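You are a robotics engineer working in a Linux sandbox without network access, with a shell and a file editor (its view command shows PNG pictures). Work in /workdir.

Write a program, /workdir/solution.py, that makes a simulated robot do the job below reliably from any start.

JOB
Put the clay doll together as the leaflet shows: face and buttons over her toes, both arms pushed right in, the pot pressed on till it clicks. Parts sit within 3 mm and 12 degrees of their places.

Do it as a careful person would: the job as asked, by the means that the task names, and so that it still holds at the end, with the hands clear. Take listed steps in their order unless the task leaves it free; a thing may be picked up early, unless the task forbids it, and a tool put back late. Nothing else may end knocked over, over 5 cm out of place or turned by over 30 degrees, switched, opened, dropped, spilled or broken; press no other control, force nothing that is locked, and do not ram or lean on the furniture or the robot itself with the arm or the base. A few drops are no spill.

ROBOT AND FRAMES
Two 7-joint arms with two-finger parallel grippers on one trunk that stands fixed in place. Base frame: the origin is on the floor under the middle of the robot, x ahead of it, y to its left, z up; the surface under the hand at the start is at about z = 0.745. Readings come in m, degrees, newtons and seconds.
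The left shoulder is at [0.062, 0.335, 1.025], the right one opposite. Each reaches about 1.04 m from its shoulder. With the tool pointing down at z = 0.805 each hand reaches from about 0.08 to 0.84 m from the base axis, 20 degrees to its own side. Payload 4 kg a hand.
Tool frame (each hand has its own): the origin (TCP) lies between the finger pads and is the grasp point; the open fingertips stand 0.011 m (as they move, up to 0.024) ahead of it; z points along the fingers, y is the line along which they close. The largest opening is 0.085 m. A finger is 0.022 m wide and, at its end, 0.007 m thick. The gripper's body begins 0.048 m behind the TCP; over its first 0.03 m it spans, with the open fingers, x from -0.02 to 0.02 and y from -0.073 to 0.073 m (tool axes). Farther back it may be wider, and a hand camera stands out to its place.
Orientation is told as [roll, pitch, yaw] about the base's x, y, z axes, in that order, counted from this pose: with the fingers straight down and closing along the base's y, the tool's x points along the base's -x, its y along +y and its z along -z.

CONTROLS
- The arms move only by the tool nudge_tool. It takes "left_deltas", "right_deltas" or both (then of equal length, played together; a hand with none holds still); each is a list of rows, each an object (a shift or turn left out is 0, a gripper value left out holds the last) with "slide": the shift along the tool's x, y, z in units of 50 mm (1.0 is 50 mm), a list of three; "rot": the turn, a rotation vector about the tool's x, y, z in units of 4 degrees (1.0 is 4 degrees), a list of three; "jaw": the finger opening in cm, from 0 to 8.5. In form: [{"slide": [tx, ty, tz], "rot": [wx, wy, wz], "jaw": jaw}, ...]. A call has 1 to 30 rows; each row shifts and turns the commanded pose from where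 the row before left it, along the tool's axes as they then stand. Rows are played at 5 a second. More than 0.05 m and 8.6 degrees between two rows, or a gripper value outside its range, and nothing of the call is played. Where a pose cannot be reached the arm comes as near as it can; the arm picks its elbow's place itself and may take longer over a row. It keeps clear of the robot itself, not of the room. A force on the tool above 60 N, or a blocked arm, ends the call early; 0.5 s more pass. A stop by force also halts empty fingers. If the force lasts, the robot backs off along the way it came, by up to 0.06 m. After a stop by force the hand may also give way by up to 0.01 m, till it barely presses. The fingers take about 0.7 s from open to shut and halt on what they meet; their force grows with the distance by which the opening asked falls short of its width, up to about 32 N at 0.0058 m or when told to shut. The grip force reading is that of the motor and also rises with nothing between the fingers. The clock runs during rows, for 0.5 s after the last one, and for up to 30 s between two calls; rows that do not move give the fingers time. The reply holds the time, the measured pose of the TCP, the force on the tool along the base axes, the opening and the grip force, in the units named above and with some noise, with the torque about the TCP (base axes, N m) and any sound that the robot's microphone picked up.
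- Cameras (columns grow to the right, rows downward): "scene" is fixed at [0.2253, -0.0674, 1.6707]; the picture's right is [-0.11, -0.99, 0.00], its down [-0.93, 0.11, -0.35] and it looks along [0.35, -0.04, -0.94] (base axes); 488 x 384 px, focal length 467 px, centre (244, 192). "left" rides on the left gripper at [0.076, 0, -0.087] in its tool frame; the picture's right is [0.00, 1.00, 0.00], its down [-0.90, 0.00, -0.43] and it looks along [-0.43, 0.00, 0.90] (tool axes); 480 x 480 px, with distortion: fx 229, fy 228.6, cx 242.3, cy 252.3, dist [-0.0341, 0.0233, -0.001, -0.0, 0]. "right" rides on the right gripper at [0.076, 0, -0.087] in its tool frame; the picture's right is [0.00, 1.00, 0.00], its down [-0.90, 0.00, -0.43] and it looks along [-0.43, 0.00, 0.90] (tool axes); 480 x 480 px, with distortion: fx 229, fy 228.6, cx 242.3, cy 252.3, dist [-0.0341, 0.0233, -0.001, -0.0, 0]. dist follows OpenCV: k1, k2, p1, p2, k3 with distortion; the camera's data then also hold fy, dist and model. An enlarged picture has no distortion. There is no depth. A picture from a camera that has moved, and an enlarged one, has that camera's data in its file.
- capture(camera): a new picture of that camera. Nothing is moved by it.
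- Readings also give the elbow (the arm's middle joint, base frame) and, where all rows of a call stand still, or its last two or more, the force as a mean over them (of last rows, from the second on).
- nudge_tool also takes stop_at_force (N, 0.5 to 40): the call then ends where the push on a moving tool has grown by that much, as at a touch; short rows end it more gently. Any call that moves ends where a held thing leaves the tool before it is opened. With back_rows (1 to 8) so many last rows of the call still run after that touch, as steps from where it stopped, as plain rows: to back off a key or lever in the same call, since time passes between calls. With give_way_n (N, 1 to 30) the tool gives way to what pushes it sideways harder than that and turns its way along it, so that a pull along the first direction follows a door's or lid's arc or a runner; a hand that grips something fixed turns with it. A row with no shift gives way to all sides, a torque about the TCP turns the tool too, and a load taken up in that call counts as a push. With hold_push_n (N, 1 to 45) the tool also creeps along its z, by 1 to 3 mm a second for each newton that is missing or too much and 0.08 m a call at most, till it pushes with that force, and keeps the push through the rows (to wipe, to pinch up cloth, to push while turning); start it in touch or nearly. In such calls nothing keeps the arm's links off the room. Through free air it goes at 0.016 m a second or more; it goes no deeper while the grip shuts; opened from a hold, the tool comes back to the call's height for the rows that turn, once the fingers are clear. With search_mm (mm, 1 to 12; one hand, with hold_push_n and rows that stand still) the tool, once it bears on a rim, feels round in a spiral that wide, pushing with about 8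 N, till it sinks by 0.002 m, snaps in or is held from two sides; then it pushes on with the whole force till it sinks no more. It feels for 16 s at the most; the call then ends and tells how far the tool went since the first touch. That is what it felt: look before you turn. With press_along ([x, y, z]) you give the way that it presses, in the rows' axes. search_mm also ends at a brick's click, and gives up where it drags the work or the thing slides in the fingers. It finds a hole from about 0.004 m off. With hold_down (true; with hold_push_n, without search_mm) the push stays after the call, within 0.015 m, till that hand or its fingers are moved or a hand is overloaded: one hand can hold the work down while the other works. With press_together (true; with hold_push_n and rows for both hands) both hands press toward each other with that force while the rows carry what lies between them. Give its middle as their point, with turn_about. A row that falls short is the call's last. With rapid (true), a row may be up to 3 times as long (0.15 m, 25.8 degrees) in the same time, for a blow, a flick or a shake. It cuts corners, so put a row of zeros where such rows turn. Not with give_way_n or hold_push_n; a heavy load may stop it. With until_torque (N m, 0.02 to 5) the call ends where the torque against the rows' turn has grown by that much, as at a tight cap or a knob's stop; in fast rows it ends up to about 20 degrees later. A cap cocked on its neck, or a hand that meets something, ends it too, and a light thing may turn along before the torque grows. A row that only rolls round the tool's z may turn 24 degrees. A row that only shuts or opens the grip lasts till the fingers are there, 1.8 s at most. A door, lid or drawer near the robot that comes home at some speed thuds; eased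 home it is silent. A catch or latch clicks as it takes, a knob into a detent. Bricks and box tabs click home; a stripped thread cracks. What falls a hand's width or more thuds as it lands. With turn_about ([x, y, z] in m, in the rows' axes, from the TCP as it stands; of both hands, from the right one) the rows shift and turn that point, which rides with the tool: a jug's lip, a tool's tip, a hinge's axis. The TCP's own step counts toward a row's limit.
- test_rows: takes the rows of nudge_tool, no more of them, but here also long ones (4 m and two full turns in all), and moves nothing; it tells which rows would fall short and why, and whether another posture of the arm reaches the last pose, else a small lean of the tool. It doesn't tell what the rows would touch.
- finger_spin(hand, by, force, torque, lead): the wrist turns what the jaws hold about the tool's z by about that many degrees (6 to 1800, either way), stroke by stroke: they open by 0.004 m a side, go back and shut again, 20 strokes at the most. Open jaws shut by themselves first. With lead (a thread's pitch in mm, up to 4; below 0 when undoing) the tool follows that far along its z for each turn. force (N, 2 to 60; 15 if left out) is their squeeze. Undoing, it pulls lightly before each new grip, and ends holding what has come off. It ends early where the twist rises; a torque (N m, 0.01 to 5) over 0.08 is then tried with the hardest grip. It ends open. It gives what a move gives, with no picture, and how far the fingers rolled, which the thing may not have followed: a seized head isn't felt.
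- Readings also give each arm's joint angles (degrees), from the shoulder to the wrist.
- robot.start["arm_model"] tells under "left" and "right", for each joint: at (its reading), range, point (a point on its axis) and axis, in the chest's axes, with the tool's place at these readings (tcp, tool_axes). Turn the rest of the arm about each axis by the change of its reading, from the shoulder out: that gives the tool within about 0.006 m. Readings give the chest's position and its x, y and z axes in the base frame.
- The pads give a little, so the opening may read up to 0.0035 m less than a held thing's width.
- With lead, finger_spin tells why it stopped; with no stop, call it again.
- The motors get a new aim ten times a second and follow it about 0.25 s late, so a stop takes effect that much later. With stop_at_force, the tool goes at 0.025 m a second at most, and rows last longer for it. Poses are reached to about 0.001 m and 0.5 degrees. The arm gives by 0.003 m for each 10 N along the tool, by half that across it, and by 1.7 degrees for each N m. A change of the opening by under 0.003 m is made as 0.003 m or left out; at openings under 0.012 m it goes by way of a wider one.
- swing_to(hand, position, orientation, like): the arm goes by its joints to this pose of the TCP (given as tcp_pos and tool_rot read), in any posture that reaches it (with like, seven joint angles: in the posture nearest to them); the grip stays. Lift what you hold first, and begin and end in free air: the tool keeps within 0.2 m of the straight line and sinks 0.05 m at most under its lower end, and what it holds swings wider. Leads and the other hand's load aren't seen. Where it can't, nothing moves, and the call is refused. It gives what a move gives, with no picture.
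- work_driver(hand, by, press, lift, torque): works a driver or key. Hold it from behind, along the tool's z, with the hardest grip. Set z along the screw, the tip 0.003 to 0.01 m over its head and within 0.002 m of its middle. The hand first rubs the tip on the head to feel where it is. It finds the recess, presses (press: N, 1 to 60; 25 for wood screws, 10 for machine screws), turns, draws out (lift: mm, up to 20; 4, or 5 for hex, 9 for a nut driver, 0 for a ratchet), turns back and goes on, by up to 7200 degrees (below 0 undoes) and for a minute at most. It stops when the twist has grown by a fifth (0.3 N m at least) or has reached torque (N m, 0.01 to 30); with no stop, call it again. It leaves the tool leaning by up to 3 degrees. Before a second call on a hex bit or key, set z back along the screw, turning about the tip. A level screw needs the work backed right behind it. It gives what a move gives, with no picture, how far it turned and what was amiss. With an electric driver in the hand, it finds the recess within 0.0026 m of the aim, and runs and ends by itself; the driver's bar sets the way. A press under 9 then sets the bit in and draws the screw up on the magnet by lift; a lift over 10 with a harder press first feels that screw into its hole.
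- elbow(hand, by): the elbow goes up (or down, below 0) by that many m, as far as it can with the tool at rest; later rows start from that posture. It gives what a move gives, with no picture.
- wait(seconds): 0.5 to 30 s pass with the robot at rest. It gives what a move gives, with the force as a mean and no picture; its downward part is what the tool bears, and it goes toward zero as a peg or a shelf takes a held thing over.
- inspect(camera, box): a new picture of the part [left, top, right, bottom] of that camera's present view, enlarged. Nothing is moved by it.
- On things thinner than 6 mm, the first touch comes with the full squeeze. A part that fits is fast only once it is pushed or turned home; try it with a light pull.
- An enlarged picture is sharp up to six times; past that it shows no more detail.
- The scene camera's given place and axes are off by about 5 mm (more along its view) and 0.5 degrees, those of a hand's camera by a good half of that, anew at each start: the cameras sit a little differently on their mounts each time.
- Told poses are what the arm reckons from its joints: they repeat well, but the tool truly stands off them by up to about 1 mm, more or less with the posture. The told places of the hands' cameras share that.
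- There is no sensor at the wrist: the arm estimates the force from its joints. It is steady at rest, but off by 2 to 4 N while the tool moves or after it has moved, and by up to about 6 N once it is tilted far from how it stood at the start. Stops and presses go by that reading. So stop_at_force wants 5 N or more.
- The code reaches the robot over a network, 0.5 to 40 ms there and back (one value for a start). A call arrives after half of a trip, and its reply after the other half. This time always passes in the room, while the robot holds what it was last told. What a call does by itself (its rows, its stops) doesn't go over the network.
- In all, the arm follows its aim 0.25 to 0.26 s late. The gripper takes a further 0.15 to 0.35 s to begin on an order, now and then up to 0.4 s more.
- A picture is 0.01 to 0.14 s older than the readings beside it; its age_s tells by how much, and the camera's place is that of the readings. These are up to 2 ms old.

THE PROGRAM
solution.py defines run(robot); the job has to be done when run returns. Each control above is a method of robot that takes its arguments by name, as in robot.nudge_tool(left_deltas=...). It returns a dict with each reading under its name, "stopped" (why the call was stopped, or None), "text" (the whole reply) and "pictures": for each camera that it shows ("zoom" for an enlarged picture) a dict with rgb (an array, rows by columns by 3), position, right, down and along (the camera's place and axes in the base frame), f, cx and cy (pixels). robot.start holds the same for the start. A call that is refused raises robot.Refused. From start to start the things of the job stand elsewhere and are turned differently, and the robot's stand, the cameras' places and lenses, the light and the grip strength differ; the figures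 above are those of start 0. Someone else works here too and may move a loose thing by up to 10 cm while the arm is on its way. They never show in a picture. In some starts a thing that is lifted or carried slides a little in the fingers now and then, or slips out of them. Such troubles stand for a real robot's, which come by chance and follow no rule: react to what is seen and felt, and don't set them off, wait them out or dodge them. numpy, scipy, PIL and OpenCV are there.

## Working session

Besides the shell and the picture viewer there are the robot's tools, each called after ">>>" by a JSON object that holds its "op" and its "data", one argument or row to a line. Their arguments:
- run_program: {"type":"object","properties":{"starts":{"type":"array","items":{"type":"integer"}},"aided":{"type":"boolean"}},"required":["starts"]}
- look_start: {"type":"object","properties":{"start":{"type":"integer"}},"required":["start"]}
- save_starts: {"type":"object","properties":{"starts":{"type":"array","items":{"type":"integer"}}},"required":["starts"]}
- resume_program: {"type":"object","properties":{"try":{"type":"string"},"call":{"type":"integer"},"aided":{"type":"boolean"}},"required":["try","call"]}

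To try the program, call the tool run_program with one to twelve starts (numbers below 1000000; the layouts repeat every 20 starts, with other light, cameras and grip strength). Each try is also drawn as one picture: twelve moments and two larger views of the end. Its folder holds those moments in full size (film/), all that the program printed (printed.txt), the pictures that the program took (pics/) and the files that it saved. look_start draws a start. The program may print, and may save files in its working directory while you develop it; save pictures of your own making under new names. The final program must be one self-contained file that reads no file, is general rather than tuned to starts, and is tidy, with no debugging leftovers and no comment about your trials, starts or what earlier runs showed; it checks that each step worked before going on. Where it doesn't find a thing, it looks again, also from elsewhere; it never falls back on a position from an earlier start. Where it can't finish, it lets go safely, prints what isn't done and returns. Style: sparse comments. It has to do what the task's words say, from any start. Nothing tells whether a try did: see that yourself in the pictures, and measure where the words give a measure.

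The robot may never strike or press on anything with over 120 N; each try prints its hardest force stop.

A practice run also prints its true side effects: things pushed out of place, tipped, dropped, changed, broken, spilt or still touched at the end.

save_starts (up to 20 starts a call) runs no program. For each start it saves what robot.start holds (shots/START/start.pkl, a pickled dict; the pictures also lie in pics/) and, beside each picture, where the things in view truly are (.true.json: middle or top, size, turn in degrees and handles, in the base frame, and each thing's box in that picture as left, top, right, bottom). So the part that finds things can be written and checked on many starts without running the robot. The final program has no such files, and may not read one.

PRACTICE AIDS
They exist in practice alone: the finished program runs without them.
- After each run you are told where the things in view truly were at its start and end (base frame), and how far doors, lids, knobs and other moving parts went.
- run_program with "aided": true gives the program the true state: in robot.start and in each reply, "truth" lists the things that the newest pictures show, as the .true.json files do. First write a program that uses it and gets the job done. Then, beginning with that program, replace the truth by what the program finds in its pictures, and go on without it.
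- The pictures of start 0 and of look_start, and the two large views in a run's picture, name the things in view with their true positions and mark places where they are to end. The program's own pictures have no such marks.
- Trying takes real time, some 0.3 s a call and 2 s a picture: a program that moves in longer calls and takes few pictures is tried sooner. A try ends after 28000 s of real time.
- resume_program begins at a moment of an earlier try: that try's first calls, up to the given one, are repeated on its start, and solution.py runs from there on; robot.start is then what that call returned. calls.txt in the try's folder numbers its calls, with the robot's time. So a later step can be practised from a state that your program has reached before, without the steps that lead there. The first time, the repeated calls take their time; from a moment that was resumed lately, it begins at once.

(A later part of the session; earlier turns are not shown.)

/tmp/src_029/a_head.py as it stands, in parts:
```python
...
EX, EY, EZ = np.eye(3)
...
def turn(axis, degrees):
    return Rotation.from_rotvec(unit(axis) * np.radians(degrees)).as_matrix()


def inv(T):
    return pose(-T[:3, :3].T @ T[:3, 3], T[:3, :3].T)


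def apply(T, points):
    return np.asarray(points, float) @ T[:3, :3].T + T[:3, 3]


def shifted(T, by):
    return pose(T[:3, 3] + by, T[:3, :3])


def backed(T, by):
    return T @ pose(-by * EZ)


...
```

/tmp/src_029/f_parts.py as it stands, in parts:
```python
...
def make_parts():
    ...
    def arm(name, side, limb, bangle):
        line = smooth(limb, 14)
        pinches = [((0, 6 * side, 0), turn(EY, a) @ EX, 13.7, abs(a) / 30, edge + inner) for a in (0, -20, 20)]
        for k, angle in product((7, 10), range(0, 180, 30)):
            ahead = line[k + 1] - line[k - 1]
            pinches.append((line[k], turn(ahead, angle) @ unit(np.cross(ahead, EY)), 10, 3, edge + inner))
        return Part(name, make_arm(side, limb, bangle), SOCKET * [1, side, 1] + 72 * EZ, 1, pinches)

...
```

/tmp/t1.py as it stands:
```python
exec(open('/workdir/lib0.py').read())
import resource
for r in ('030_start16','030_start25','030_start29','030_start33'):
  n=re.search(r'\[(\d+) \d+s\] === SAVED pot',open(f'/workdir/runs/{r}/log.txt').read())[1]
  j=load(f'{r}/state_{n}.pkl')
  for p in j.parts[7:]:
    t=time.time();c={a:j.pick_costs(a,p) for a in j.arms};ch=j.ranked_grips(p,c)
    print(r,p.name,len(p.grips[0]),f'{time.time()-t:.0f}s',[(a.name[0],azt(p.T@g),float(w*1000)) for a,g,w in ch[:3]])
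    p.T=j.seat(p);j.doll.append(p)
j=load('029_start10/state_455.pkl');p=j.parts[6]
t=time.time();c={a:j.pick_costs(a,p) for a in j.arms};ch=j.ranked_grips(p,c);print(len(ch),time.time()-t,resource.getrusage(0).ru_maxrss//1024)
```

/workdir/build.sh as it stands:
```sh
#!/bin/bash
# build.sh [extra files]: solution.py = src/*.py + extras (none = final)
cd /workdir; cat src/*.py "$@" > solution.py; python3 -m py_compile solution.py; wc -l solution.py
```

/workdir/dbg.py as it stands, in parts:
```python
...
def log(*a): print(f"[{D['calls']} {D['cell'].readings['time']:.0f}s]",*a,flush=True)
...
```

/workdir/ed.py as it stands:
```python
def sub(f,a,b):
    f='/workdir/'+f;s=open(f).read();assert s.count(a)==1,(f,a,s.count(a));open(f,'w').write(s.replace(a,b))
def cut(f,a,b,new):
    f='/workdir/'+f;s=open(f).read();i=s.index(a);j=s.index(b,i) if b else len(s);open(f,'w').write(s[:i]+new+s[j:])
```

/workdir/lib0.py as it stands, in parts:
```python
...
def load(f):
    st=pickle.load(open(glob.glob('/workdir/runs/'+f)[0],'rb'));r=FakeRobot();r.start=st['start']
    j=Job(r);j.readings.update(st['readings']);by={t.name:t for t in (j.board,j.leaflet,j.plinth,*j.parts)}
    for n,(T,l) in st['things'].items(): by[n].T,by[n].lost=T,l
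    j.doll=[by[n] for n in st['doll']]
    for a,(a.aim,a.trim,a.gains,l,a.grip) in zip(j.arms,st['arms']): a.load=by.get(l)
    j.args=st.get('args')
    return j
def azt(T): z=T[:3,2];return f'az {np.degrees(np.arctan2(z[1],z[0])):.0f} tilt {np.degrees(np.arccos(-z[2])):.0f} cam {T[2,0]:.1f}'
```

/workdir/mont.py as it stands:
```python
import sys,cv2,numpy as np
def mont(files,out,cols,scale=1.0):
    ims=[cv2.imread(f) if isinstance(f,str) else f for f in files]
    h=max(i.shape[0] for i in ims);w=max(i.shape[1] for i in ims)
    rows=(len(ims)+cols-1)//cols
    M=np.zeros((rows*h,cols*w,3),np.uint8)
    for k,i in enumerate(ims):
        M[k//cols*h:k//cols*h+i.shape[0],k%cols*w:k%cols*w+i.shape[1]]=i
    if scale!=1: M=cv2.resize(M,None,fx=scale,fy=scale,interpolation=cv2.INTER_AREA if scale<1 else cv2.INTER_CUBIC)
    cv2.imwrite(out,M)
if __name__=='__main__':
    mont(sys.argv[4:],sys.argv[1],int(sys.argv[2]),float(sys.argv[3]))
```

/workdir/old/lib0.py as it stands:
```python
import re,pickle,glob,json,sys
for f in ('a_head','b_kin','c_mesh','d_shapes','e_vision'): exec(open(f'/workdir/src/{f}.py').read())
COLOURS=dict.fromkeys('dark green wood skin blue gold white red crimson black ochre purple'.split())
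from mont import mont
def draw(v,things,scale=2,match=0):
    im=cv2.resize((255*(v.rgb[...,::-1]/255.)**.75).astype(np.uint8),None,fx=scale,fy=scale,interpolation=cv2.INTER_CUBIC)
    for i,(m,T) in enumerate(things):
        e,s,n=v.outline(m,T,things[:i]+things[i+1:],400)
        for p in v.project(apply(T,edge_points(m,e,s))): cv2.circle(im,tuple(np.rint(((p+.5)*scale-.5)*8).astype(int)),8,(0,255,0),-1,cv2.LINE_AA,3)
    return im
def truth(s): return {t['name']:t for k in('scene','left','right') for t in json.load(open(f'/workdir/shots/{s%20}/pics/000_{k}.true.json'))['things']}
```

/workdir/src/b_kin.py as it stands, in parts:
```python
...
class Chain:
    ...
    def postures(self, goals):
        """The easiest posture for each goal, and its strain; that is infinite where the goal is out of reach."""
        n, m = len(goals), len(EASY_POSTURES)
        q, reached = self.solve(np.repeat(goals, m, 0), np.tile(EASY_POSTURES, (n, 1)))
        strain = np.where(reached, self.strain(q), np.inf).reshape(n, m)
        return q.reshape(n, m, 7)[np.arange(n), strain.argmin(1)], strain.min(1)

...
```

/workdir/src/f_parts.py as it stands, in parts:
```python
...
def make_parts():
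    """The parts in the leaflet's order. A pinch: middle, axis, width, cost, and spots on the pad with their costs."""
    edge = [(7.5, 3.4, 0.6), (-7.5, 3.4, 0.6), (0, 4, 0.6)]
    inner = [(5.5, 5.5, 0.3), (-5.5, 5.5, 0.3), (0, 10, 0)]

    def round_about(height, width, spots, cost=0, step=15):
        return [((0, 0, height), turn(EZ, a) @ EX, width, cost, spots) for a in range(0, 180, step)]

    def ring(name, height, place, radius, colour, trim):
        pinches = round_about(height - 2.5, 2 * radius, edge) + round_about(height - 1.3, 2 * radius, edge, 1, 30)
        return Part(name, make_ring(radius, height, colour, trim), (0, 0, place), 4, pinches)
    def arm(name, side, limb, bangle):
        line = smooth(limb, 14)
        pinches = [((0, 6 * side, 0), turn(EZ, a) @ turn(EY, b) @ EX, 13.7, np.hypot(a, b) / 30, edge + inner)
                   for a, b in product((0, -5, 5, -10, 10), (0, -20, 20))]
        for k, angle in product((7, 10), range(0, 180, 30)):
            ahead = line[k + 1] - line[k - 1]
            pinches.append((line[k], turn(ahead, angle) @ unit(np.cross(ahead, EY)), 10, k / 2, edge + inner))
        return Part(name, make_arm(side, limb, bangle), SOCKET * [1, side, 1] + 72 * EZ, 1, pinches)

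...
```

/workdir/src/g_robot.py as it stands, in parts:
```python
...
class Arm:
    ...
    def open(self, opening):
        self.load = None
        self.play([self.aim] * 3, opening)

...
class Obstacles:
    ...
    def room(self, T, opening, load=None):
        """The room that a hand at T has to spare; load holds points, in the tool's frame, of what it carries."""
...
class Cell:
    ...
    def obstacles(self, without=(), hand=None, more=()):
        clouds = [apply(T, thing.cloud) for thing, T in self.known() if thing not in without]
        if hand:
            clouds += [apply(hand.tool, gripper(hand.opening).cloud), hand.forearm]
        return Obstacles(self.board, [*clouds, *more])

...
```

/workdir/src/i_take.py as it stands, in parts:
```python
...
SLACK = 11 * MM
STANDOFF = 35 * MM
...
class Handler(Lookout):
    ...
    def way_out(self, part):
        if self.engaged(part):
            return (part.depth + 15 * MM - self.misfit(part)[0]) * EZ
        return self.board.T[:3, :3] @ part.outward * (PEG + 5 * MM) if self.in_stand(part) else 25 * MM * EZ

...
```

```bash
cd /workdir && python3 - <<'E'
exec(open('/workdir/ed.py').read())
cut('src/f_parts.py','''        pinches = [((0, 6 * side, 0)''','''        for k, angle in product((7''','''        pinches = [((0, 6 * side, 0), turn(EY, a) @ EX, 13.7, abs(a) / 30, edge + inner) for a in (0, -20, 20)]
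        pinches += [((0, 6 * side, 0), turn(EZ, a) @ EX, 13.7, abs(a) / 30, corner) for a in range(-12, 13, 3)]
''')
sub('src/f_parts.py','''    edge = [(7.5, 3.4, 0.6), (-7.5, 3.4, 0.6), (0, 4, 0.6)]''','''    corner = [(8, 3.1, 0.8), (-8, 3.1, 0.8)]
    edge = [(7.3, 3.7, 0.6), (-7.3, 3.7, 0.6), (0, 4, 0.6)]''')
E
sed -i 's/j.parts\[7:\]/j.parts[7:8]/; s/float(w\*1000)/round(w*1000)/' /tmp/t1.py; ./py /tmp/t1.py; ./build.sh dbg.py
```

```text
030_start16 raised arm 5958 12s [('l', 'az -96 tilt 42 cam 0.7', 14), ('l', 'az -99 tilt 50 cam 0.8', 14), ('l', 'az -99 tilt 42 cam 0.7', 14)]
030_start25 raised arm 5958 12s [('l', 'az -57 tilt 34 cam 0.6', 10), ('l', 'az -57 tilt 34 cam 0.6', 10), ('l', 'az -57 tilt 34 cam 0.6', 10)]
030_start29 raised arm 5958 12s [('l', 'az -96 tilt 42 cam 0.7', 14), ('l', 'az -99 tilt 42 cam 0.7', 14), ('l', 'az -93 tilt 42 cam 0.7', 14)]
030_start33 raised arm 5958 12s [('l', 'az -96 tilt 42 cam 0.7', 14), ('l', 'az -99 tilt 42 cam 0.7', 14), ('l', 'az -93 tilt 42 cam 0.7', 14)]
6 6.891756772994995 152
2086 solution.py
```

```bash
cd /workdir && cat > /tmp/t1.py <<'E'
exec(open('/workdir/lib0.py').read())
n=re.search(r'\[(\d+) \d+s\] === SAVED pot',open('/workdir/runs/030_start25/log.txt').read())[1]
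j=load(f'030_start25/state_{n}.pkl');p=j.parts[7];G,W,Rk=p.grips;a=j.arms[0];way=j.way_out(p)
print(j.leaflet.T[:3,3],j.plinth.T[:3,3],j.board.T[:3,3])
for k in np.flatnonzero(W>0.012):
    T=p.T@G[k];w=W[k]
    if not(0.6<T[2,0]<0.78 and T[1,2]<-.5 and -.12<T[0,2]<0.1 and abs(apply(inv(G[k]),[0,.006,0])[0]-.008)<1e-4): continue
    print(azt(T),[round(min(ob.room(X,o) for X,o in((T,w),(T,w+SLACK),(backed(T,STANDOFF),w+SLACK),(shifted(T,way),w)))*1000,1) for ob in(j.obstacles([p]),j.obstacles([p,j.leaflet]))],[(np.degrees(q[0]).round(),s) for q,s in [a.chain.postures(T[None])]])
E
./py /tmp/t1.py
```

```text
[ 0.81 -0.1   0.74] [ 0.63 -0.08  0.75] [ 0.63 -0.08  0.75]
az -99 tilt 138 cam 0.7 [np.float64(-334.7), np.float64(-334.7)] [(array([  16.,  113.,  -50.,   30.,  -82.,   85., -167.]), array([inf]))]
az -99 tilt 50 cam 0.8 [np.float64(0.4), np.float64(0.4)] [(array([  17.,   54.,  -25.,   76., -102.,   18., -167.]), array([inf]))]
az -99 tilt 42 cam 0.7 [np.float64(0.4), np.float64(0.4)] [(array([  16.,   67.,  -39.,   77., -114.,   12., -167.]), array([inf]))]
az -96 tilt 138 cam 0.7 [np.float64(-334.8), np.float64(-334.8)] [(array([  17.,  114.,  -51.,   30.,  -85.,   83., -167.]), array([inf]))]
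az -96 tilt 130 cam 0.8 [np.float64(-299.8), np.float64(-299.8)] [(array([  15.,  112.,  -49.,   30.,  -83.,   79., -167.]), array([inf]))]
az -96 tilt 50 cam 0.8 [np.float64(-1.7), np.float64(-1.7)] [(array([   1.,   79.,  -61.,   72.,  -99.,   12., -167.]), array([inf]))]
az -96 tilt 42 cam 0.7 [np.float64(0.7), np.float64(0.7)] [(array([  10.,   62.,  -49.,   81.,  -84.,   12., -167.]), array([inf]))]
az -93 tilt 138 cam 0.7 [np.float64(-334.8), np.float64(-334.8)] [(array([  17.,  115.,  -54.,   30.,  -84.,   82., -167.]), array([inf]))]
az -93 tilt 130 cam 0.8 [np.float64(-299.8), np.float64(-299.8)] [(array([  15.,  113.,  -50.,   30.,  -84.,   77., -167.]), array([inf]))]
az -93 tilt 50 cam 0.8 [np.float64(-9.3), np.float64(-9.3)] [(array([   1.,   81.,  -63.,   70., -100.,   12., -167.]), array([inf]))]
az -93 tilt 42 cam 0.7 [np.float64(1.0), np.float64(1.0)] [(array([   8.,   65.,  -53.,   75.,  -99.,   12., -167.]), array([inf]))]
az -90 tilt 138 cam 0.7 [np.float64(-334.8), np.float64(-334.8)] [(array([  19.,  114.,  -48.,   30.,  -94.,   83., -167.]), array([inf]))]
az -90 tilt 130 cam 0.8 [np.float64(-299.8), np.float64(-299.8)] [(array([  16.,  114.,  -51.,   30.,  -86.,   76., -167.]), array([inf]))]
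az -90 tilt 50 cam 0.8 [np.float64(-17.3), np.float64(-17.3)] [(array([ 23.,  79., -24.,  33., -28.,  50.,  82.]), array([0.64]))]
az -90 tilt 42 cam 0.7 [np.float64(-5.2), np.float64(-5.2)] [(array([   9.,   75.,  -53.,   71., -111.,   12., -167.]), array([inf]))]
az -87 tilt 138 cam 0.7 [np.float64(-334.8), np.float64(-334.8)] [(array([  24.,  114.,  -36.,   30., -109.,   87., -167.]), array([inf]))]
az -87 tilt 130 cam 0.8 [np.float64(-299.8), np.float64(-299.8)] [(array([  15.,  115.,  -56.,   30.,  -83.,   74., -167.]), array([inf]))]
az -87 tilt 50 cam 0.8 [np.float64(-25.1), np.float64(-25.1)] [(array([ 22.,  77., -24.,  39., -29.,  45.,  81.]), array([0.27]))]
az -87 tilt 42 cam 0.7 [np.float64(-10.9), np.float64(-10.9)] [(array([ 27.,  77., -21.,  30., -19.,  52.,  68.]), array([0.93]))]
az -84 tilt 138 cam 0.7 [np.float64(-334.7), np.float64(-334.7)] [(array([  22.,  115.,  -44.,   30., -103.,   85., -167.]), array([inf]))]
az -84 tilt 130 cam 0.8 [np.float64(-299.7), np.float64(-299.7)] [(array([  21.,  113.,  -37.,   31., -107.,   81., -167.]), array([inf]))]
az -84 tilt 50 cam 0.8 [np.float64(-32.7), np.float64(-32.7)] [(array([ 22.,  75., -24.,  44., -31.,  40.,  81.]), array([0.11]))]
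az -84 tilt 42 cam 0.7 [np.float64(-16.0), np.float64(-16.0)] [(array([ 27.,  75., -21.,  35., -19.,  48.,  66.]), array([0.52]))]
az -81 tilt 42 cam 0.7 [np.float64(-20.2), np.float64(-20.2)] [(array([ 23.,  76., -36.,  39.,   1.,  42.,  55.]), array([0.29]))]
```

```bash
cd /workdir
rm -rf runs/01[1-9]_*/pics runs/02[0-8]_*/pics
```

```text
(no output)
```

>>> {"op": "run_program", "data": {
  "starts": [3,7,10,32,22,34],
  "aided": true
}}

```text
start 3: the program ran to its end; ended at 1143 s after 786 calls; force stops 0; side effects: none; picture: runs/031_start3/film.png
truly, at the start (base frame, m): doll skirt middle [0.628, 0.14, 0.788], turned -90.0 degrees; doll belt middle [0.523, 0.22, 0.767], turned -90.0 degrees; doll bodice middle [0.628, 0.22, 0.779], turned -90.0 degrees; doll necklace middle [0.523, 0.14, 0.766], turned -90.0 degrees; doll head middle [0.724, -0.1, 0.762], turned -81.0 degrees; head pad middle [0.523, -0.19, 0.766], turned -90.0 degrees; raised arm middle [0.628, -0.164, 0.83], turned -90.0 degrees; lowered arm middle [0.62, -0.203, 0.789], turned -90.0 degrees; doll pot middle [0.584, -0.099, 0.767], turned -134.0 degrees; doll plinth middle [0.578, 0.015, 0.835], turned -90.0 degrees; doll board middle [0.578, 0.015, 0.778], turned -90.0 degrees; orange t-shirt middle [0.721, 0.455, 0.777], its own corners (two of the hem, then the upper outer ends) [[0.642, 0.45, 0.746], [0.714, 0.458, 0.746], [0.77, 0.356, 0.746], [0.666, 0.532, 0.746]], the middle of its top edge [0.805, 0.432, 0.75], 20% lying open; doll leaflet middle [0.847, 0.015, 0.878], turned -89.0 degrees
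truly, at the end (base frame, m): doll skirt middle [0.577, 0.016, 0.794], turned -90.0 degrees; doll belt middle [0.577, 0.016, 0.823], turned -90.0 degrees; doll bodice middle [0.577, 0.016, 0.843], turned -90.0 degrees; doll necklace middle [0.577, 0.016, 0.862], turned -90.0 degrees; doll head middle [0.582, 0.016, 0.883], turned -90.0 degrees; lowered arm middle [0.569, -0.006, 0.834], turned -91.0 degrees; doll pot middle [0.577, 0.016, 0.92], turned 151.0 degrees; doll plinth middle [0.577, 0.016, 0.835], turned -89.0 degrees; doll board middle [0.578, 0.015, 0.778], turned -90.0 degrees; orange t-shirt middle [0.721, 0.455, 0.777], its own corners (two of the hem, then the upper outer ends) [[0.642, 0.45, 0.746], [0.714, 0.458, 0.746], [0.77, 0.356, 0.746], [0.666, 0.532, 0.746]], the middle of its top edge [0.805, 0.432, 0.75], 20% lying open
The doll is together. 1777s cpu 126s 352MB

start 7: the program ran to its end; ended at 1206 s after 806 calls; force stops 0; side effects: none; picture: runs/031_start7/film.png
truly, at the start (base frame, m): doll skirt middle [0.528, 0.04, 0.788], turned -90.0 degrees; doll belt middle [0.423, 0.12, 0.767], turned -90.0 degrees; doll bodice middle [0.528, 0.12, 0.779], turned -90.0 degrees; doll necklace middle [0.423, 0.04, 0.766], turned -90.0 degrees; doll head middle [0.619, -0.228, 0.762], turned -156.0 degrees; head pad middle [0.423, -0.29, 0.766], turned -90.0 degrees; raised arm middle [0.528, -0.264, 0.83], turned -90.0 degrees; lowered arm middle [0.52, -0.303, 0.789], turned -90.0 degrees; doll pot middle [0.638, -0.13, 0.759], turned -94.0 degrees; orange t-shirt middle [0.621, 0.355, 0.777], its own corners (two of the hem, then the upper outer ends) [[0.542, 0.35, 0.746], [0.614, 0.358, 0.746], [0.67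, 0.256, 0.746], [0.566, 0.432, 0.746]], the middle of its top edge [0.705, 0.332, 0.75], 20% lying open; doll plinth middle [0.478, -0.085, 0.835], turned -90.0 degrees; doll board middle [0.478, -0.085, 0.778], turned -90.0 degrees; doll leaflet middle [0.746, -0.087, 0.878], turned -90.0 degrees
truly, at the end (base frame, m): doll skirt middle [0.48, -0.083, 0.794], turned -93.0 degrees; doll belt middle [0.48, -0.083, 0.823], turned -93.0 degrees; doll bodice middle [0.48, -0.083, 0.843], turned -95.0 degrees; doll necklace middle [0.48, -0.083, 0.862], turned -95.0 degrees; doll head middle [0.485, -0.084, 0.883], turned -95.0 degrees; head pad middle [0.48, -0.083, 0.903], turned -93.0 degrees; raised arm middle [0.483, -0.06, 0.876], turned -93.0 degrees; lowered arm middle [0.469, -0.104, 0.835], turned -99.0 degrees; doll pot middle [0.48, -0.083, 0.92], turned 124.0 degrees; orange t-shirt middle [0.621, 0.355, 0.777], its own corners (two of the hem, then the upper outer ends) [[0.542, 0.35, 0.746], [0.614, 0.358, 0.746], [0.67, 0.256, 0.746], [0.566, 0.432, 0.746]], the middle of its top edge [0.705, 0.332, 0.75], 20% lying open; doll plinth middle [0.48, -0.083, 0.835], turned -92.0 degrees; doll board middle [0.478, -0.085, 0.778], turned -90.0 degrees; doll leaflet middle [0.746, -0.087, 0.878], turned -90.0 degrees
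the left hand has no free way. | the left hand has no free way. | The doll is together. 1804s cpu 131s 354MB

start 10: the program ran to its end; ended at 1446 s after 981 calls; force stops 0; side effects: none; picture: runs/031_start10/film.png
truly, at the start (base frame, m): doll skirt middle [0.678, 0.09, 0.788], turned -90.0 degrees; doll belt middle [0.573, 0.17, 0.767], turned -90.0 degrees; doll bodice middle [0.678, 0.17, 0.779], turned -90.0 degrees; doll necklace middle [0.573, 0.09, 0.766], turned -90.0 degrees; doll head middle [0.723, -0.033, 0.772], turned 175.0 degrees; head pad middle [0.573, -0.24, 0.766], turned -90.0 degrees; raised arm middle [0.678, -0.214, 0.83], turned -90.0 degrees; lowered arm middle [0.67, -0.253, 0.789], turned -90.0 degrees; doll pot middle [0.767, -0.185, 0.76], turned 93.0 degrees; doll plinth middle [0.628, -0.035, 0.835], turned -90.0 degrees; doll board middle [0.628, -0.035, 0.778], turned -90.0 degrees
truly, at the end (base frame, m): doll skirt middle [0.631, -0.033, 0.794], turned -87.0 degrees; doll belt middle [0.631, -0.033, 0.823], turned -87.0 degrees; doll bodice middle [0.63, -0.033, 0.843], turned -87.0 degrees; doll necklace middle [0.63, -0.033, 0.862], turned -87.0 degrees; doll head middle [0.635, -0.033, 0.883], turned -87.0 degrees; head pad middle [0.63, -0.034, 0.903], turned -87.0 degrees; raised arm middle [0.631, -0.01, 0.876], turned -89.0 degrees; lowered arm middle [0.623, -0.056, 0.835], turned -86.0 degrees; doll pot middle [0.631, -0.034, 0.92], turned -160.0 degrees; doll plinth middle [0.631, -0.034, 0.835], turned -87.0 degrees; doll board middle [0.628, -0.035, 0.778], turned -90.0 degrees; orange t-shirt middle [0.771, 0.405, 0.777], its own corners (two of the hem, then the upper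 outer ends) [[0.692, 0.4, 0.746], [0.764, 0.408, 0.746], [0.82, 0.306, 0.746], [0.716, 0.482, 0.746]], the middle of its top edge [0.855, 0.382, 0.75], 20% lying open
the raised arm's peg won't go in. | the raised arm's peg won't go in. | there is no room for the right hand. | there is no room for the right hand. | there is no room for the right hand. | The doll is together. 2493s cpu 179s 343MB

start 32: the program ran to its end; ended at 1344 s after 890 calls; force stops 0; side effects: none; picture: runs/031_start32/film.png
truly, at the start (base frame, m): doll skirt middle [0.628, 0.04, 0.788], turned -90.0 degrees; doll belt middle [0.523, 0.12, 0.767], turned -90.0 degrees; doll bodice middle [0.628, 0.12, 0.779], turned -90.0 degrees; doll necklace middle [0.523, 0.04, 0.766], turned -90.0 degrees; doll head middle [0.666, -0.023, 0.772], turned 99.0 degrees; head pad middle [0.523, -0.29, 0.766], turned -90.0 degrees; raised arm middle [0.628, -0.264, 0.83], turned -90.0 degrees; lowered arm middle [0.62, -0.303, 0.789], turned -90.0 degrees; doll pot middle [0.629, -0.218, 0.767], turned 105.0 degrees; doll plinth middle [0.578, -0.085, 0.835], turned -90.0 degrees; doll board middle [0.578, -0.085, 0.778], turned -90.0 degrees; doll leaflet middle [0.854, -0.143, 0.878], turned -88.0 degrees
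truly, at the end (base frame, m): doll skirt middle [0.578, -0.084, 0.794], turned -90.0 degrees; doll belt middle [0.577, -0.084, 0.823], turned -90.0 degrees; doll bodice middle [0.577, -0.084, 0.843], turned -86.0 degrees; doll necklace middle [0.577, -0.084, 0.862], turned -86.0 degrees; doll head middle [0.582, -0.084, 0.883], turned -86.0 degrees; head pad middle [0.577, -0.084, 0.903], turned -87.0 degrees; raised arm middle [0.577, -0.061, 0.876], turned -89.0 degrees; lowered arm middle [0.57, -0.107, 0.835], turned -88.0 degrees; doll pot middle [0.577, -0.084, 0.92], turned -77.0 degrees; doll plinth middle [0.577, -0.084, 0.835], turned -91.0 degrees; doll board middle [0.578, -0.085, 0.778], turned -90.0 degrees; orange t-shirt middle [0.721, 0.355, 0.777], its own corners (two of the hem, then the upper outer ends) [[0.642, 0.35, 0.746], [0.714, 0.358, 0.746], [0.77, 0.256, 0.746], [0.666, 0.432, 0.746]], the middle of its top edge [0.805, 0.332, 0.75], 20% lying open
the raised arm's peg won't go in. | the raised arm isn't where it was. | the raised arm has turned in the fingers. | The doll is together. 2200s cpu 155s 352MB

start 22: the program ran to its end; ended at 1114 s after 766 calls; force stops 0; side effects: none; picture: runs/031_start22/film.png
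truly, at the start (base frame, m): doll skirt middle [0.678, 0.14, 0.788], turned -90.0 degrees; doll belt middle [0.573, 0.22, 0.767], turned -90.0 degrees; doll bodice middle [0.678, 0.22, 0.779], turned -90.0 degrees; doll necklace middle [0.573, 0.14, 0.766], turned -90.0 degrees; doll head middle [0.623, -0.103, 0.772], turned -19.0 degrees; head pad middle [0.573, -0.19, 0.766], turned -90.0 degrees; raised arm middle [0.678, -0.164, 0.83], turned -90.0 degrees; lowered arm middle [0.67, -0.203, 0.789], turned -90.0 degrees; doll pot middle [0.709, -0.031, 0.767], turned -13.0 degrees; doll plinth middle [0.628, 0.015, 0.835], turned -90.0 degrees; doll board middle [0.628, 0.015, 0.778], turned -90.0 degrees
truly, at the end (base frame, m): doll skirt middle [0.632, 0.016, 0.794], turned -89.0 degrees; doll belt middle [0.631, 0.016, 0.823], turned -89.0 degrees; doll bodice middle [0.631, 0.016, 0.843], turned -88.0 degrees; doll necklace middle [0.631, 0.016, 0.862], turned -88.0 degrees; doll head middle [0.636, 0.016, 0.883], turned -88.0 degrees; head pad middle [0.631, 0.016, 0.903], turned -88.0 degrees; raised arm middle [0.632, 0.04, 0.876], turned -90.0 degrees; lowered arm middle [0.624, -0.007, 0.835], turned -85.0 degrees; doll pot middle [0.632, 0.016, 0.92], turned -21.0 degrees; doll plinth middle [0.632, 0.016, 0.835], turned -88.0 degrees; doll board middle [0.628, 0.015, 0.778], turned -90.0 degrees
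The doll is together. 1793s cpu 120s 354MB

start 34: the program ran to its end; ended at 868 s after 597 calls; force stops 0; side effects: none; picture: runs/031_start34/film.png
truly, at the start (base frame, m): doll skirt middle [0.678, 0.19, 0.788], turned -90.0 degrees; doll belt middle [0.573, 0.27, 0.767], turned -90.0 degrees; doll bodice middle [0.678, 0.27, 0.779], turned -90.0 degrees; doll necklace middle [0.573, 0.19, 0.766], turned -90.0 degrees; doll head middle [0.63, -0.039, 0.772], turned 161.0 degrees; head pad middle [0.573, -0.14, 0.766], turned -90.0 degrees; raised arm middle [0.678, -0.114, 0.83], turned -90.0 degrees; lowered arm middle [0.67, -0.153, 0.789], turned -90.0 degrees; doll pot middle [0.747, 0.022, 0.767], turned 97.0 degrees; doll plinth middle [0.628, 0.065, 0.835], turned -90.0 degrees; doll board middle [0.628, 0.065, 0.778], turned -90.0 degrees
truly, at the end (base frame, m): doll skirt middle [0.624, 0.061, 0.794], turned 93.0 degrees; doll belt middle [0.624, 0.062, 0.823], turned -87.0 degrees; doll bodice middle [0.623, 0.061, 0.843], turned -88.0 degrees; doll necklace middle [0.624, 0.061, 0.862], turned -88.0 degrees; doll head middle [0.644, -0.131, 0.772], turned 156.0 degrees; head pad middle [0.573, -0.141, 0.766], turned -90.0 degrees; raised arm middle [0.678, -0.115, 0.83], turned -90.0 degrees; lowered arm middle [0.67, -0.154, 0.789], turned -90.0 degrees; doll pot middle [0.747, 0.022, 0.767], turned 97.0 degrees; doll plinth middle [0.623, 0.062, 0.835], turned -88.0 degrees; doll board middle [0.628, 0.065, 0.778], turned -90.0 degrees
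the skirt catches on the rod. | the skirt catches on the rod. | the skirt isn't where it was. | the head isn't where it was. | there is no way to take the head. | there is no way to take the head. | there is no way to take the head. | there is no way to take the head. | there is no way to take the head. | there is no way to take the head. | there is no way to take the head. | there is no way to take the head. | Not done: head, pad, pot, raised arm, lowered arm (there is no way to  1167s cpu 98s 351MB
```

```bash
cd /workdir && ./sm 031; ./lg 031_start34 70 135 "travel" | cut -c1-140 | head -48
```

```text
== 031_start10 5 troubles, 5 handovers
gain 16.3 push 29.1 [0.2 -7.3 -0.4] [0.2 9. 0.] 8.2 0.0 t0 y4 [0. 23. 33.] t2 y-2 [-7. -23. -8.] t2 y0
raised arm True [0.39 0.78 3.21] lowered arm True [0.71 0.16 0.68] 
== 031_start22 0 troubles, 0 handovers
gain 14.6 push 29.1 [-0.3 -6.9 0.3] [1.2 7.6 0.3] 8.1 0.0 t0 y3 [1. 24. 33.] t3 y-2 [-7. -23. -8.] t2 y1
raised arm True [-0.02 0.37 2.14] lowered arm True [0.47 1. 2.81] 
== 031_start3 0 troubles, 0 handovers
gain 6.6 push 28.5 [0.2 -1.6 -0.4] [1.1 5. -0.1] 7.9 0.0 t0 y1 [0. 23. 33.] t1 y-2 [-8. -22. -9.] t2 y-1
raised arm True [0.24 0.87 1.6] lowered arm True [0.54 0.59 1.5] 
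== 031_start32 3 troubles, 3 handovers
gain 11.6 push 29.1 [0.8 -2.5 0.3] [0.3 9. 0.2] 8.0 0.0 t0 y3 [0. 24. 33.] t2 y-1 [-8. -22. -8.] t1 y-3
raised arm True [0.11 1.04 1.98] lowered arm True [0.32 0.3 2.29] 
== 031_start34 13 troubles, 3 handovers
Trying again: there is no way to take the head.
necklace True [0.27 0.1 0.75] head False [42.84 0.05 0.18] 
== 031_start7 2 troubles, 2 handovers
gain 14.0 push 36.3 [0.4 -5.1 -0.6] [1.4 8.8 -0.3] 8.0 0.0 t0 y-4 [3. 24. 33.] t3 y2 [-10. -21. -8.] t1 y-4
raised arm True [-0. 0.3 2.26] lowered arm True [0.62 0.4 3.13] 
[74 107s] present 0.79 0.70 head [631.17 -35.24 754.32] [0.03 0.13 -109.55] d[-0.48 -0.84 -0.69] yaw 251.0 tilt 0
[74 107s] >>> FIND
[78 113s] sightings pot [[750. 20. 762.5]
[86 130s] present 0.92 0.72 pot [748.04 22.13 749.8] [-0.3 -0.29 -106.84] d[1.12 0.17 -4.7] yaw 187.0 tilt 0
[86 130s] === SAVED survey
[86 130s] GRASP skirt left az -90 tilt 48 axis [1. 0. 0.] centre in tool [-6.39 0. 3.44]
[94 150s] present 0.94 0.84 skirt [676.62 186.32 759.4] [-0.07 -0.12 -0.1] d[-1.43 -3.65 -3.6] yaw 0.0 tilt 0
[96 152s] present 0.75 0.56 skirt [676.59 186.22 759.45] [-0.06 -0.11 -0.43] d[-1.46 -3.75 -3.55] yaw 0.0 tilt 0
[101 158s] shut 0.0563 [-1.1 0.4 1.4]
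[104 162s] present 0.91 0.84 skirt [675.28 185.98 783.9] [0.08 -0.1 -1.31] d[-1.76 -4.05 -4.1] yaw 0.0 tilt 0
[107 170s] present 0.90 0.90 plinth [627.24 66.17 753.71] [-0. -0. -0.16] d[-0.76 1.18 -1.29] yaw 0.0 tilt 0
[113 172s] present 0.56 0.84 skirt [626.54 122.83 925.85] [-1.97 0.24 -1.19] d[-2.34 -3.31 -3.17] yaw 1.0 tilt 0
[113 172s] present 0.89 0.87 skirt [626.98 122.27 925.11] [-0.52 0.17 0.21] d[-1.94 -4.51 -3.89] yaw 1.0 tilt 0
[113 172s] REL [0.98 61.61 159.82] [-0.52 0.17 -0.31] doll 0.5 d[-1.43 -4.35 -3.71] yaw 0.0 tilt 0
[119 178s] present 0.85 0.90 skirt [626.61 60.33 915.92] [-0.06 0.04 0.64] d[-1.37 -4.64 -3.08] yaw 1.0 tilt 0
[119 178s] present 0.85 0.90 skirt [626.64 60.42 915.85] [0.06 -0.08 0.97] d[-1.4 -4.6 -3.15] yaw 1.0 tilt 0
[119 178s] REL [0.05 -0.27 150.69] [0.07 -0.08 0.32] doll 0.7 d[-1.41 -4.31 -3.83] yaw 0.0 tilt 0
[123 182s] out 149.0 push 0.7 miss [-0. -0.9 0.] 0.2 F [-1.4 -0.2 1.3] 
[124 183s] out 148.0 push 0.2 miss [-0.4 0.3 -0.] 0.3 F [-2. -0.8 0.8] 
[125 184s] out 146.5 push 0.1 miss [-0.5 0.4 -0.] 0.4 F [-2. -0.4 0.7] 
[126 184s] out 145.1 push -0.1 miss [0.2 -0.2 0.] 0.3 F [-2. -1. 0.6] 
[127 185s] out 144.1 push -0.2 miss [0.3 -0.3 0.] 0.3 F [-1.8 -1.2 0.5] 
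[128 186s] out 142.6 push -0.2 miss [0.4 -0.3 0.] 0.3 F [-1.6 -1.4 0.5] 
[129 186s] out 142.2 push -0.4 miss [-0.8 0.4 -0.] 0.4 F [-1.6 -1.4 0.3] 
[130 187s] out 140.8 push -0.0 miss [-0.4 0.1 -0.] 0.4 F [-2.1 -0.6 0.6] 
[131 188s] out 139.1 push 0.5 miss [-0.4 0.2 -0.] 0.3 F [-1.5 -0.4 1.1] 
[132 188s] out 138.3 push 0.4 miss [0.5 -0.1 0.] 0.3 F [-1.3 -0.5 1.1] 
[133 189s] out 136.6 push 0.1 miss [0.5 -0.1 0.] 0.4 F [-1.1 -0.3 0.8] 
[134 190s] out 135.1 push -0.2 miss [0.5 -0.2 0.] 0.4 F [-0.6 -0.1 0.5] 
[135 191s] out 134.9 push 0.3 miss [-0. 0.1 -0.] 0.3 F [-0.1 0.1 1.] 
```

```bash
cd /workdir && ./lg 031_start34 0 60 "travel" | grep -E "trim|plinth|skirt|pad" | cut -c1-140; ./lg 031_start34 136 200 "travel" | cut -c1-100 | awk 'NR%2' | head -24; grep -h "trim.*\] \[.*\] \[" runs/03*/log.txt | sed -E 's/ +/ /g' | cut -d' ' -f4- | awk '{print}' | sed -E 's/\] \[[^]]*\] \[/] [/' | paste - - | cut -c1-150; ./py mont.py /tmp/a.png 1 0.8 runs/031_start34/d0010*.jpg runs/031_start34/d0016*.jpg
```

```text
[10 18s] trim left [-1.81 -4.01 -2.17] [0. 0. -0.03] [0.48 0.4 0.54 0.43 0.4 0.43]
[16 24s] trim right [-0.12 -1.3 -4.47] [0. -0.03 -0.02] [0.8 0.82 0.68 0.82 0.75 0.71]
[56 68s] present 0.87 0.88 plinth [627.66 64.23 752.79] [-0. 0. -0.06] d[-0.34 -0.77 -2.21] yaw 0.0 tilt 0
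[56 68s] present 0.87 0.85 skirt [677.76 188.91 760.79] [-0. -0. -0.2] d[-0.24 -1.09 -2.21] yaw 0.0 tilt 0
[56 68s] present 0.95 0.55 pad [572.33 -140.38 760.79] [-0. -0. 0.14] d[-0.67 -0.38 -1.71] yaw 0.0 tilt 0
[56 68s] trim left [-1.93 -1.25 -7.97] [0.04 0.01 -0.21]
[56 68s] trim right [0.21 -1.63 -4.37] [-0.17 -0.19 -0.02]
[136 191s] out 133.0 push 0.0 miss [-0.2 -0.1 -0.] 0.3 F [-0.3 0.5 0.7] 
[138 194s] out 117.3 push -0.4 miss [-0.1 0. -0.] 0.3 F [-1. -0.3 0.3] 
[140 196s] out 101.4 push -1.1 miss [-0.3 0.1 -0.] 0.4 F [-1.3 -1. -0.4] 
[142 198s] out 85.3 push -0.4 miss [0.2 0.2 -0.] 0.4 F [0.2 0.7 0.3] 
[144 200s] out 68.9 push -0.9 miss [0.1 -0.2 0.] 0.3 F [-0.9 0.8 -0.3] 
[146 202s] out 52.4 push -1.2 miss [-0. 0.3 -0.] 0.3 F [-0.2 0.1 -0.5] 
[148 204s] out 37.0 push -1.0 miss [-0.1 -0.2 0.] 0.3 F [-0.5 -0.2 -0.3] 
[150 207s] out 21.3 push -0.2 miss [-0.1 -0.4 0.] 0.3 F [-1.4 -0.2 0.4] 
[152 209s] out 7.3 push 3.6 miss [0.3 0.3 -0.] 0.3 F [-1.1 -0.2 4.3] 
[154 211s] out 7.0 push 5.9 miss [0.5 0.3 0.] 0.3 F [-1.2 1.1 6.5] 
[156 213s] out 7.0 push 5.2 miss [0.4 0.4 -0.] 0.2 F [0.6 0. 5.9] 
[158 214s] out 7.0 push 8.4 miss [0.4 0.4 -0.] 0.2 F [0.3 1.3 9.] 
[160 216s] out 6.9 push 8.7 miss [0.4 0.4 -0.] 0.2 F [0.4 1.4 9.3] 
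[162 218s] out 6.9 push 10.2 miss [0.4 0.3 -0.] 0.2 F [0.6 2.4 10.8] 
[164 220s] out 6.6 push 11.3 miss [0.2 0.6 -0.] 0.2 F [1. 3.2 11.9] 
[166 222s] out 6.6 push 12.9 miss [0.2 0.6 -0.] 0.2 F [0.4 3.6 13.5] 
[168 223s] out 6.5 push 14.5 miss [0.2 0.6 -0.] 0.2 F [0.5 4.7 15.1] 
[170 225s] out 6.4 push 15.1 miss [0.3 0.6 -0.] 0.3 F [-1.2 5.9 15.7] 
[172 227s] out 6.5 push 15.8 miss [0.2 0.5 -0.] 0.2 F [1.1 5.6 16.4] 
[174 229s] out 6.4 push 16.6 miss [0.3 0.5 -0.] 0.2 F [-0.1 7.7 17.2] 
[176 231s] out 6.4 push 16.3 miss [0.3 0.4 -0.] 0.3 F [-0.8 6.7 16.9] 
Trying again: the skirt catches on the rod.
[188 264s] present 0.85 0.88 plinth [624.6 64.62 753.59] [-0. -0. 1.44] d[-0.41 1.63 -1.41] yaw 2.0 
[194 271s] present 0.88 0.87 skirt [622.48 120.97 923.4] [-0.09 -0.01 -0.17] d[-1.53 -3.98 -3.6] yaw
left [3.32 1.34 0.76] [0.83 0.81 0.83 0.79 0.86 0.82]	right [-0.42 -1.49 -2.47] [0.82 0.84 0.72 0.77 0.85 0.84]
left [-1.08 0.38 4.45] [0.85 0.76 0.85 0.84 0.91 0.87]	right [-2.27 1.1 -1.87] [0.82 0.72 0.65 0.79 0.8 0.84]
left [-1.01 0. 0.16] [0.83 0.84 0.85 0.85 0.87 0.83]	right [-1.26 -2.18 -4.73] [0.82 0.83 0.78 0.82 0.81 0.79]
left [-0.64 1.05 -0.23] [0.78 0.82 0.82 0.82 0.83 0.68]	right [-3.23 2.28 0.8 ] [0.85 0.84 0.84 0.84 0.81 0.8 ]
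left [5.76 0.44 5.35] [0.85 0.87 0.85 0.9 0.83 0.82]	right [ 0.65 -1.73 3.79] [0.64 0.7 0.75 0.75 0.84 0.87]
left [ 4.51 -0.61 -4.15] [0.85 0.85 0.83 0.84 0.86 0.8 ]	right [-2.53 2.67 6.73] [0.82 0.83 0.8 0.82 0.92 0.83]
left [1.01 0.24 2.43] [0.83 0.69 0.82 0.83 0.88 0.91]	right [-0.45 2.15 -2.75] [0.81 0.82 0.83 0.82 0.77 0.77]
left [-0.82 1.49 -1.76] [0.83 0.83 0.83 0.84 0.68 0.49]	right [ 0.89 -0.01 -6.55] [0.81 0.71 0.83 0.71 0.74 0.64]
left [-4.12 1.64 0.83] [0.83 0.83 0.85 0.83 0.88 0.81]	right [ 1.42 -3.82 1.68] [0.82 0.82 0.79 0.74 0.82 0.92]
left [-2.53 2.84 2.52] [0.83 0.84 0.86 0.84 0.92 0.82]	right [-2.65 -1.5 -2.15] [0.83 0.83 0.77 0.78 0.83 0.82]
left [ 0.41 -2.2 -1.49] [0.83 0.83 0.84 0.83 0.86 0.74]	right [0.68 3.89 0.29] [0.81 0.82 0.72 0.7 0.72 0.8 ]
left [ 1.49 -2.43 3.69] [0.83 0.66 0.85 0.85 0.87 0.89]	right [1.15 0.49 2.28] [0.78 0.81 0.79 0.82 0.86 0.83]
left [3.5 1.34 0.48] [0.82 0.83 0.83 0.84 0.86 0.84]	right [-0.31 -1.3 -2.57] [0.53 0.83 0.74 0.74 0.82 0.8 ]
left [ 0.43 -0.32 -3.01] [0.84 0.83 0.84 0.85 0.86 0.86]	right [-3.12 -2.31 0.05] [0.75 0.81 0.77 0.85 0.92 0.85]
left [0.99 0.21 2.39] [0.85 0.38 0.84 0.79 0.87 0.91]	right [-0.55 2.17 -2.81] [0.82 0.81 0.83 0.82 0.77 0.74]
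left [-4.16 1.68 0.9 ] [0.84 0.83 0.85 0.83 0.9 0.76]	right [ 1.55 -3.59 2.23] [0.8 0.81 0.79 0.73 0.8 0.9 ]
left [-1.81 -4.01 -2.17] [0.48 0.4 0.54 0.43 0.4 0.43]	right [-0.12 -1.3 -4.47] [0.8 0.82 0.68 0.82 0.75 0.71]
left [ 1.73 -2.5 3.59] [0.82 0.66 0.85 0.85 0.87 0.88]	right [1.46 0.75 2.18] [0.78 0.8 0.78 0.83 0.87 0.83]
```

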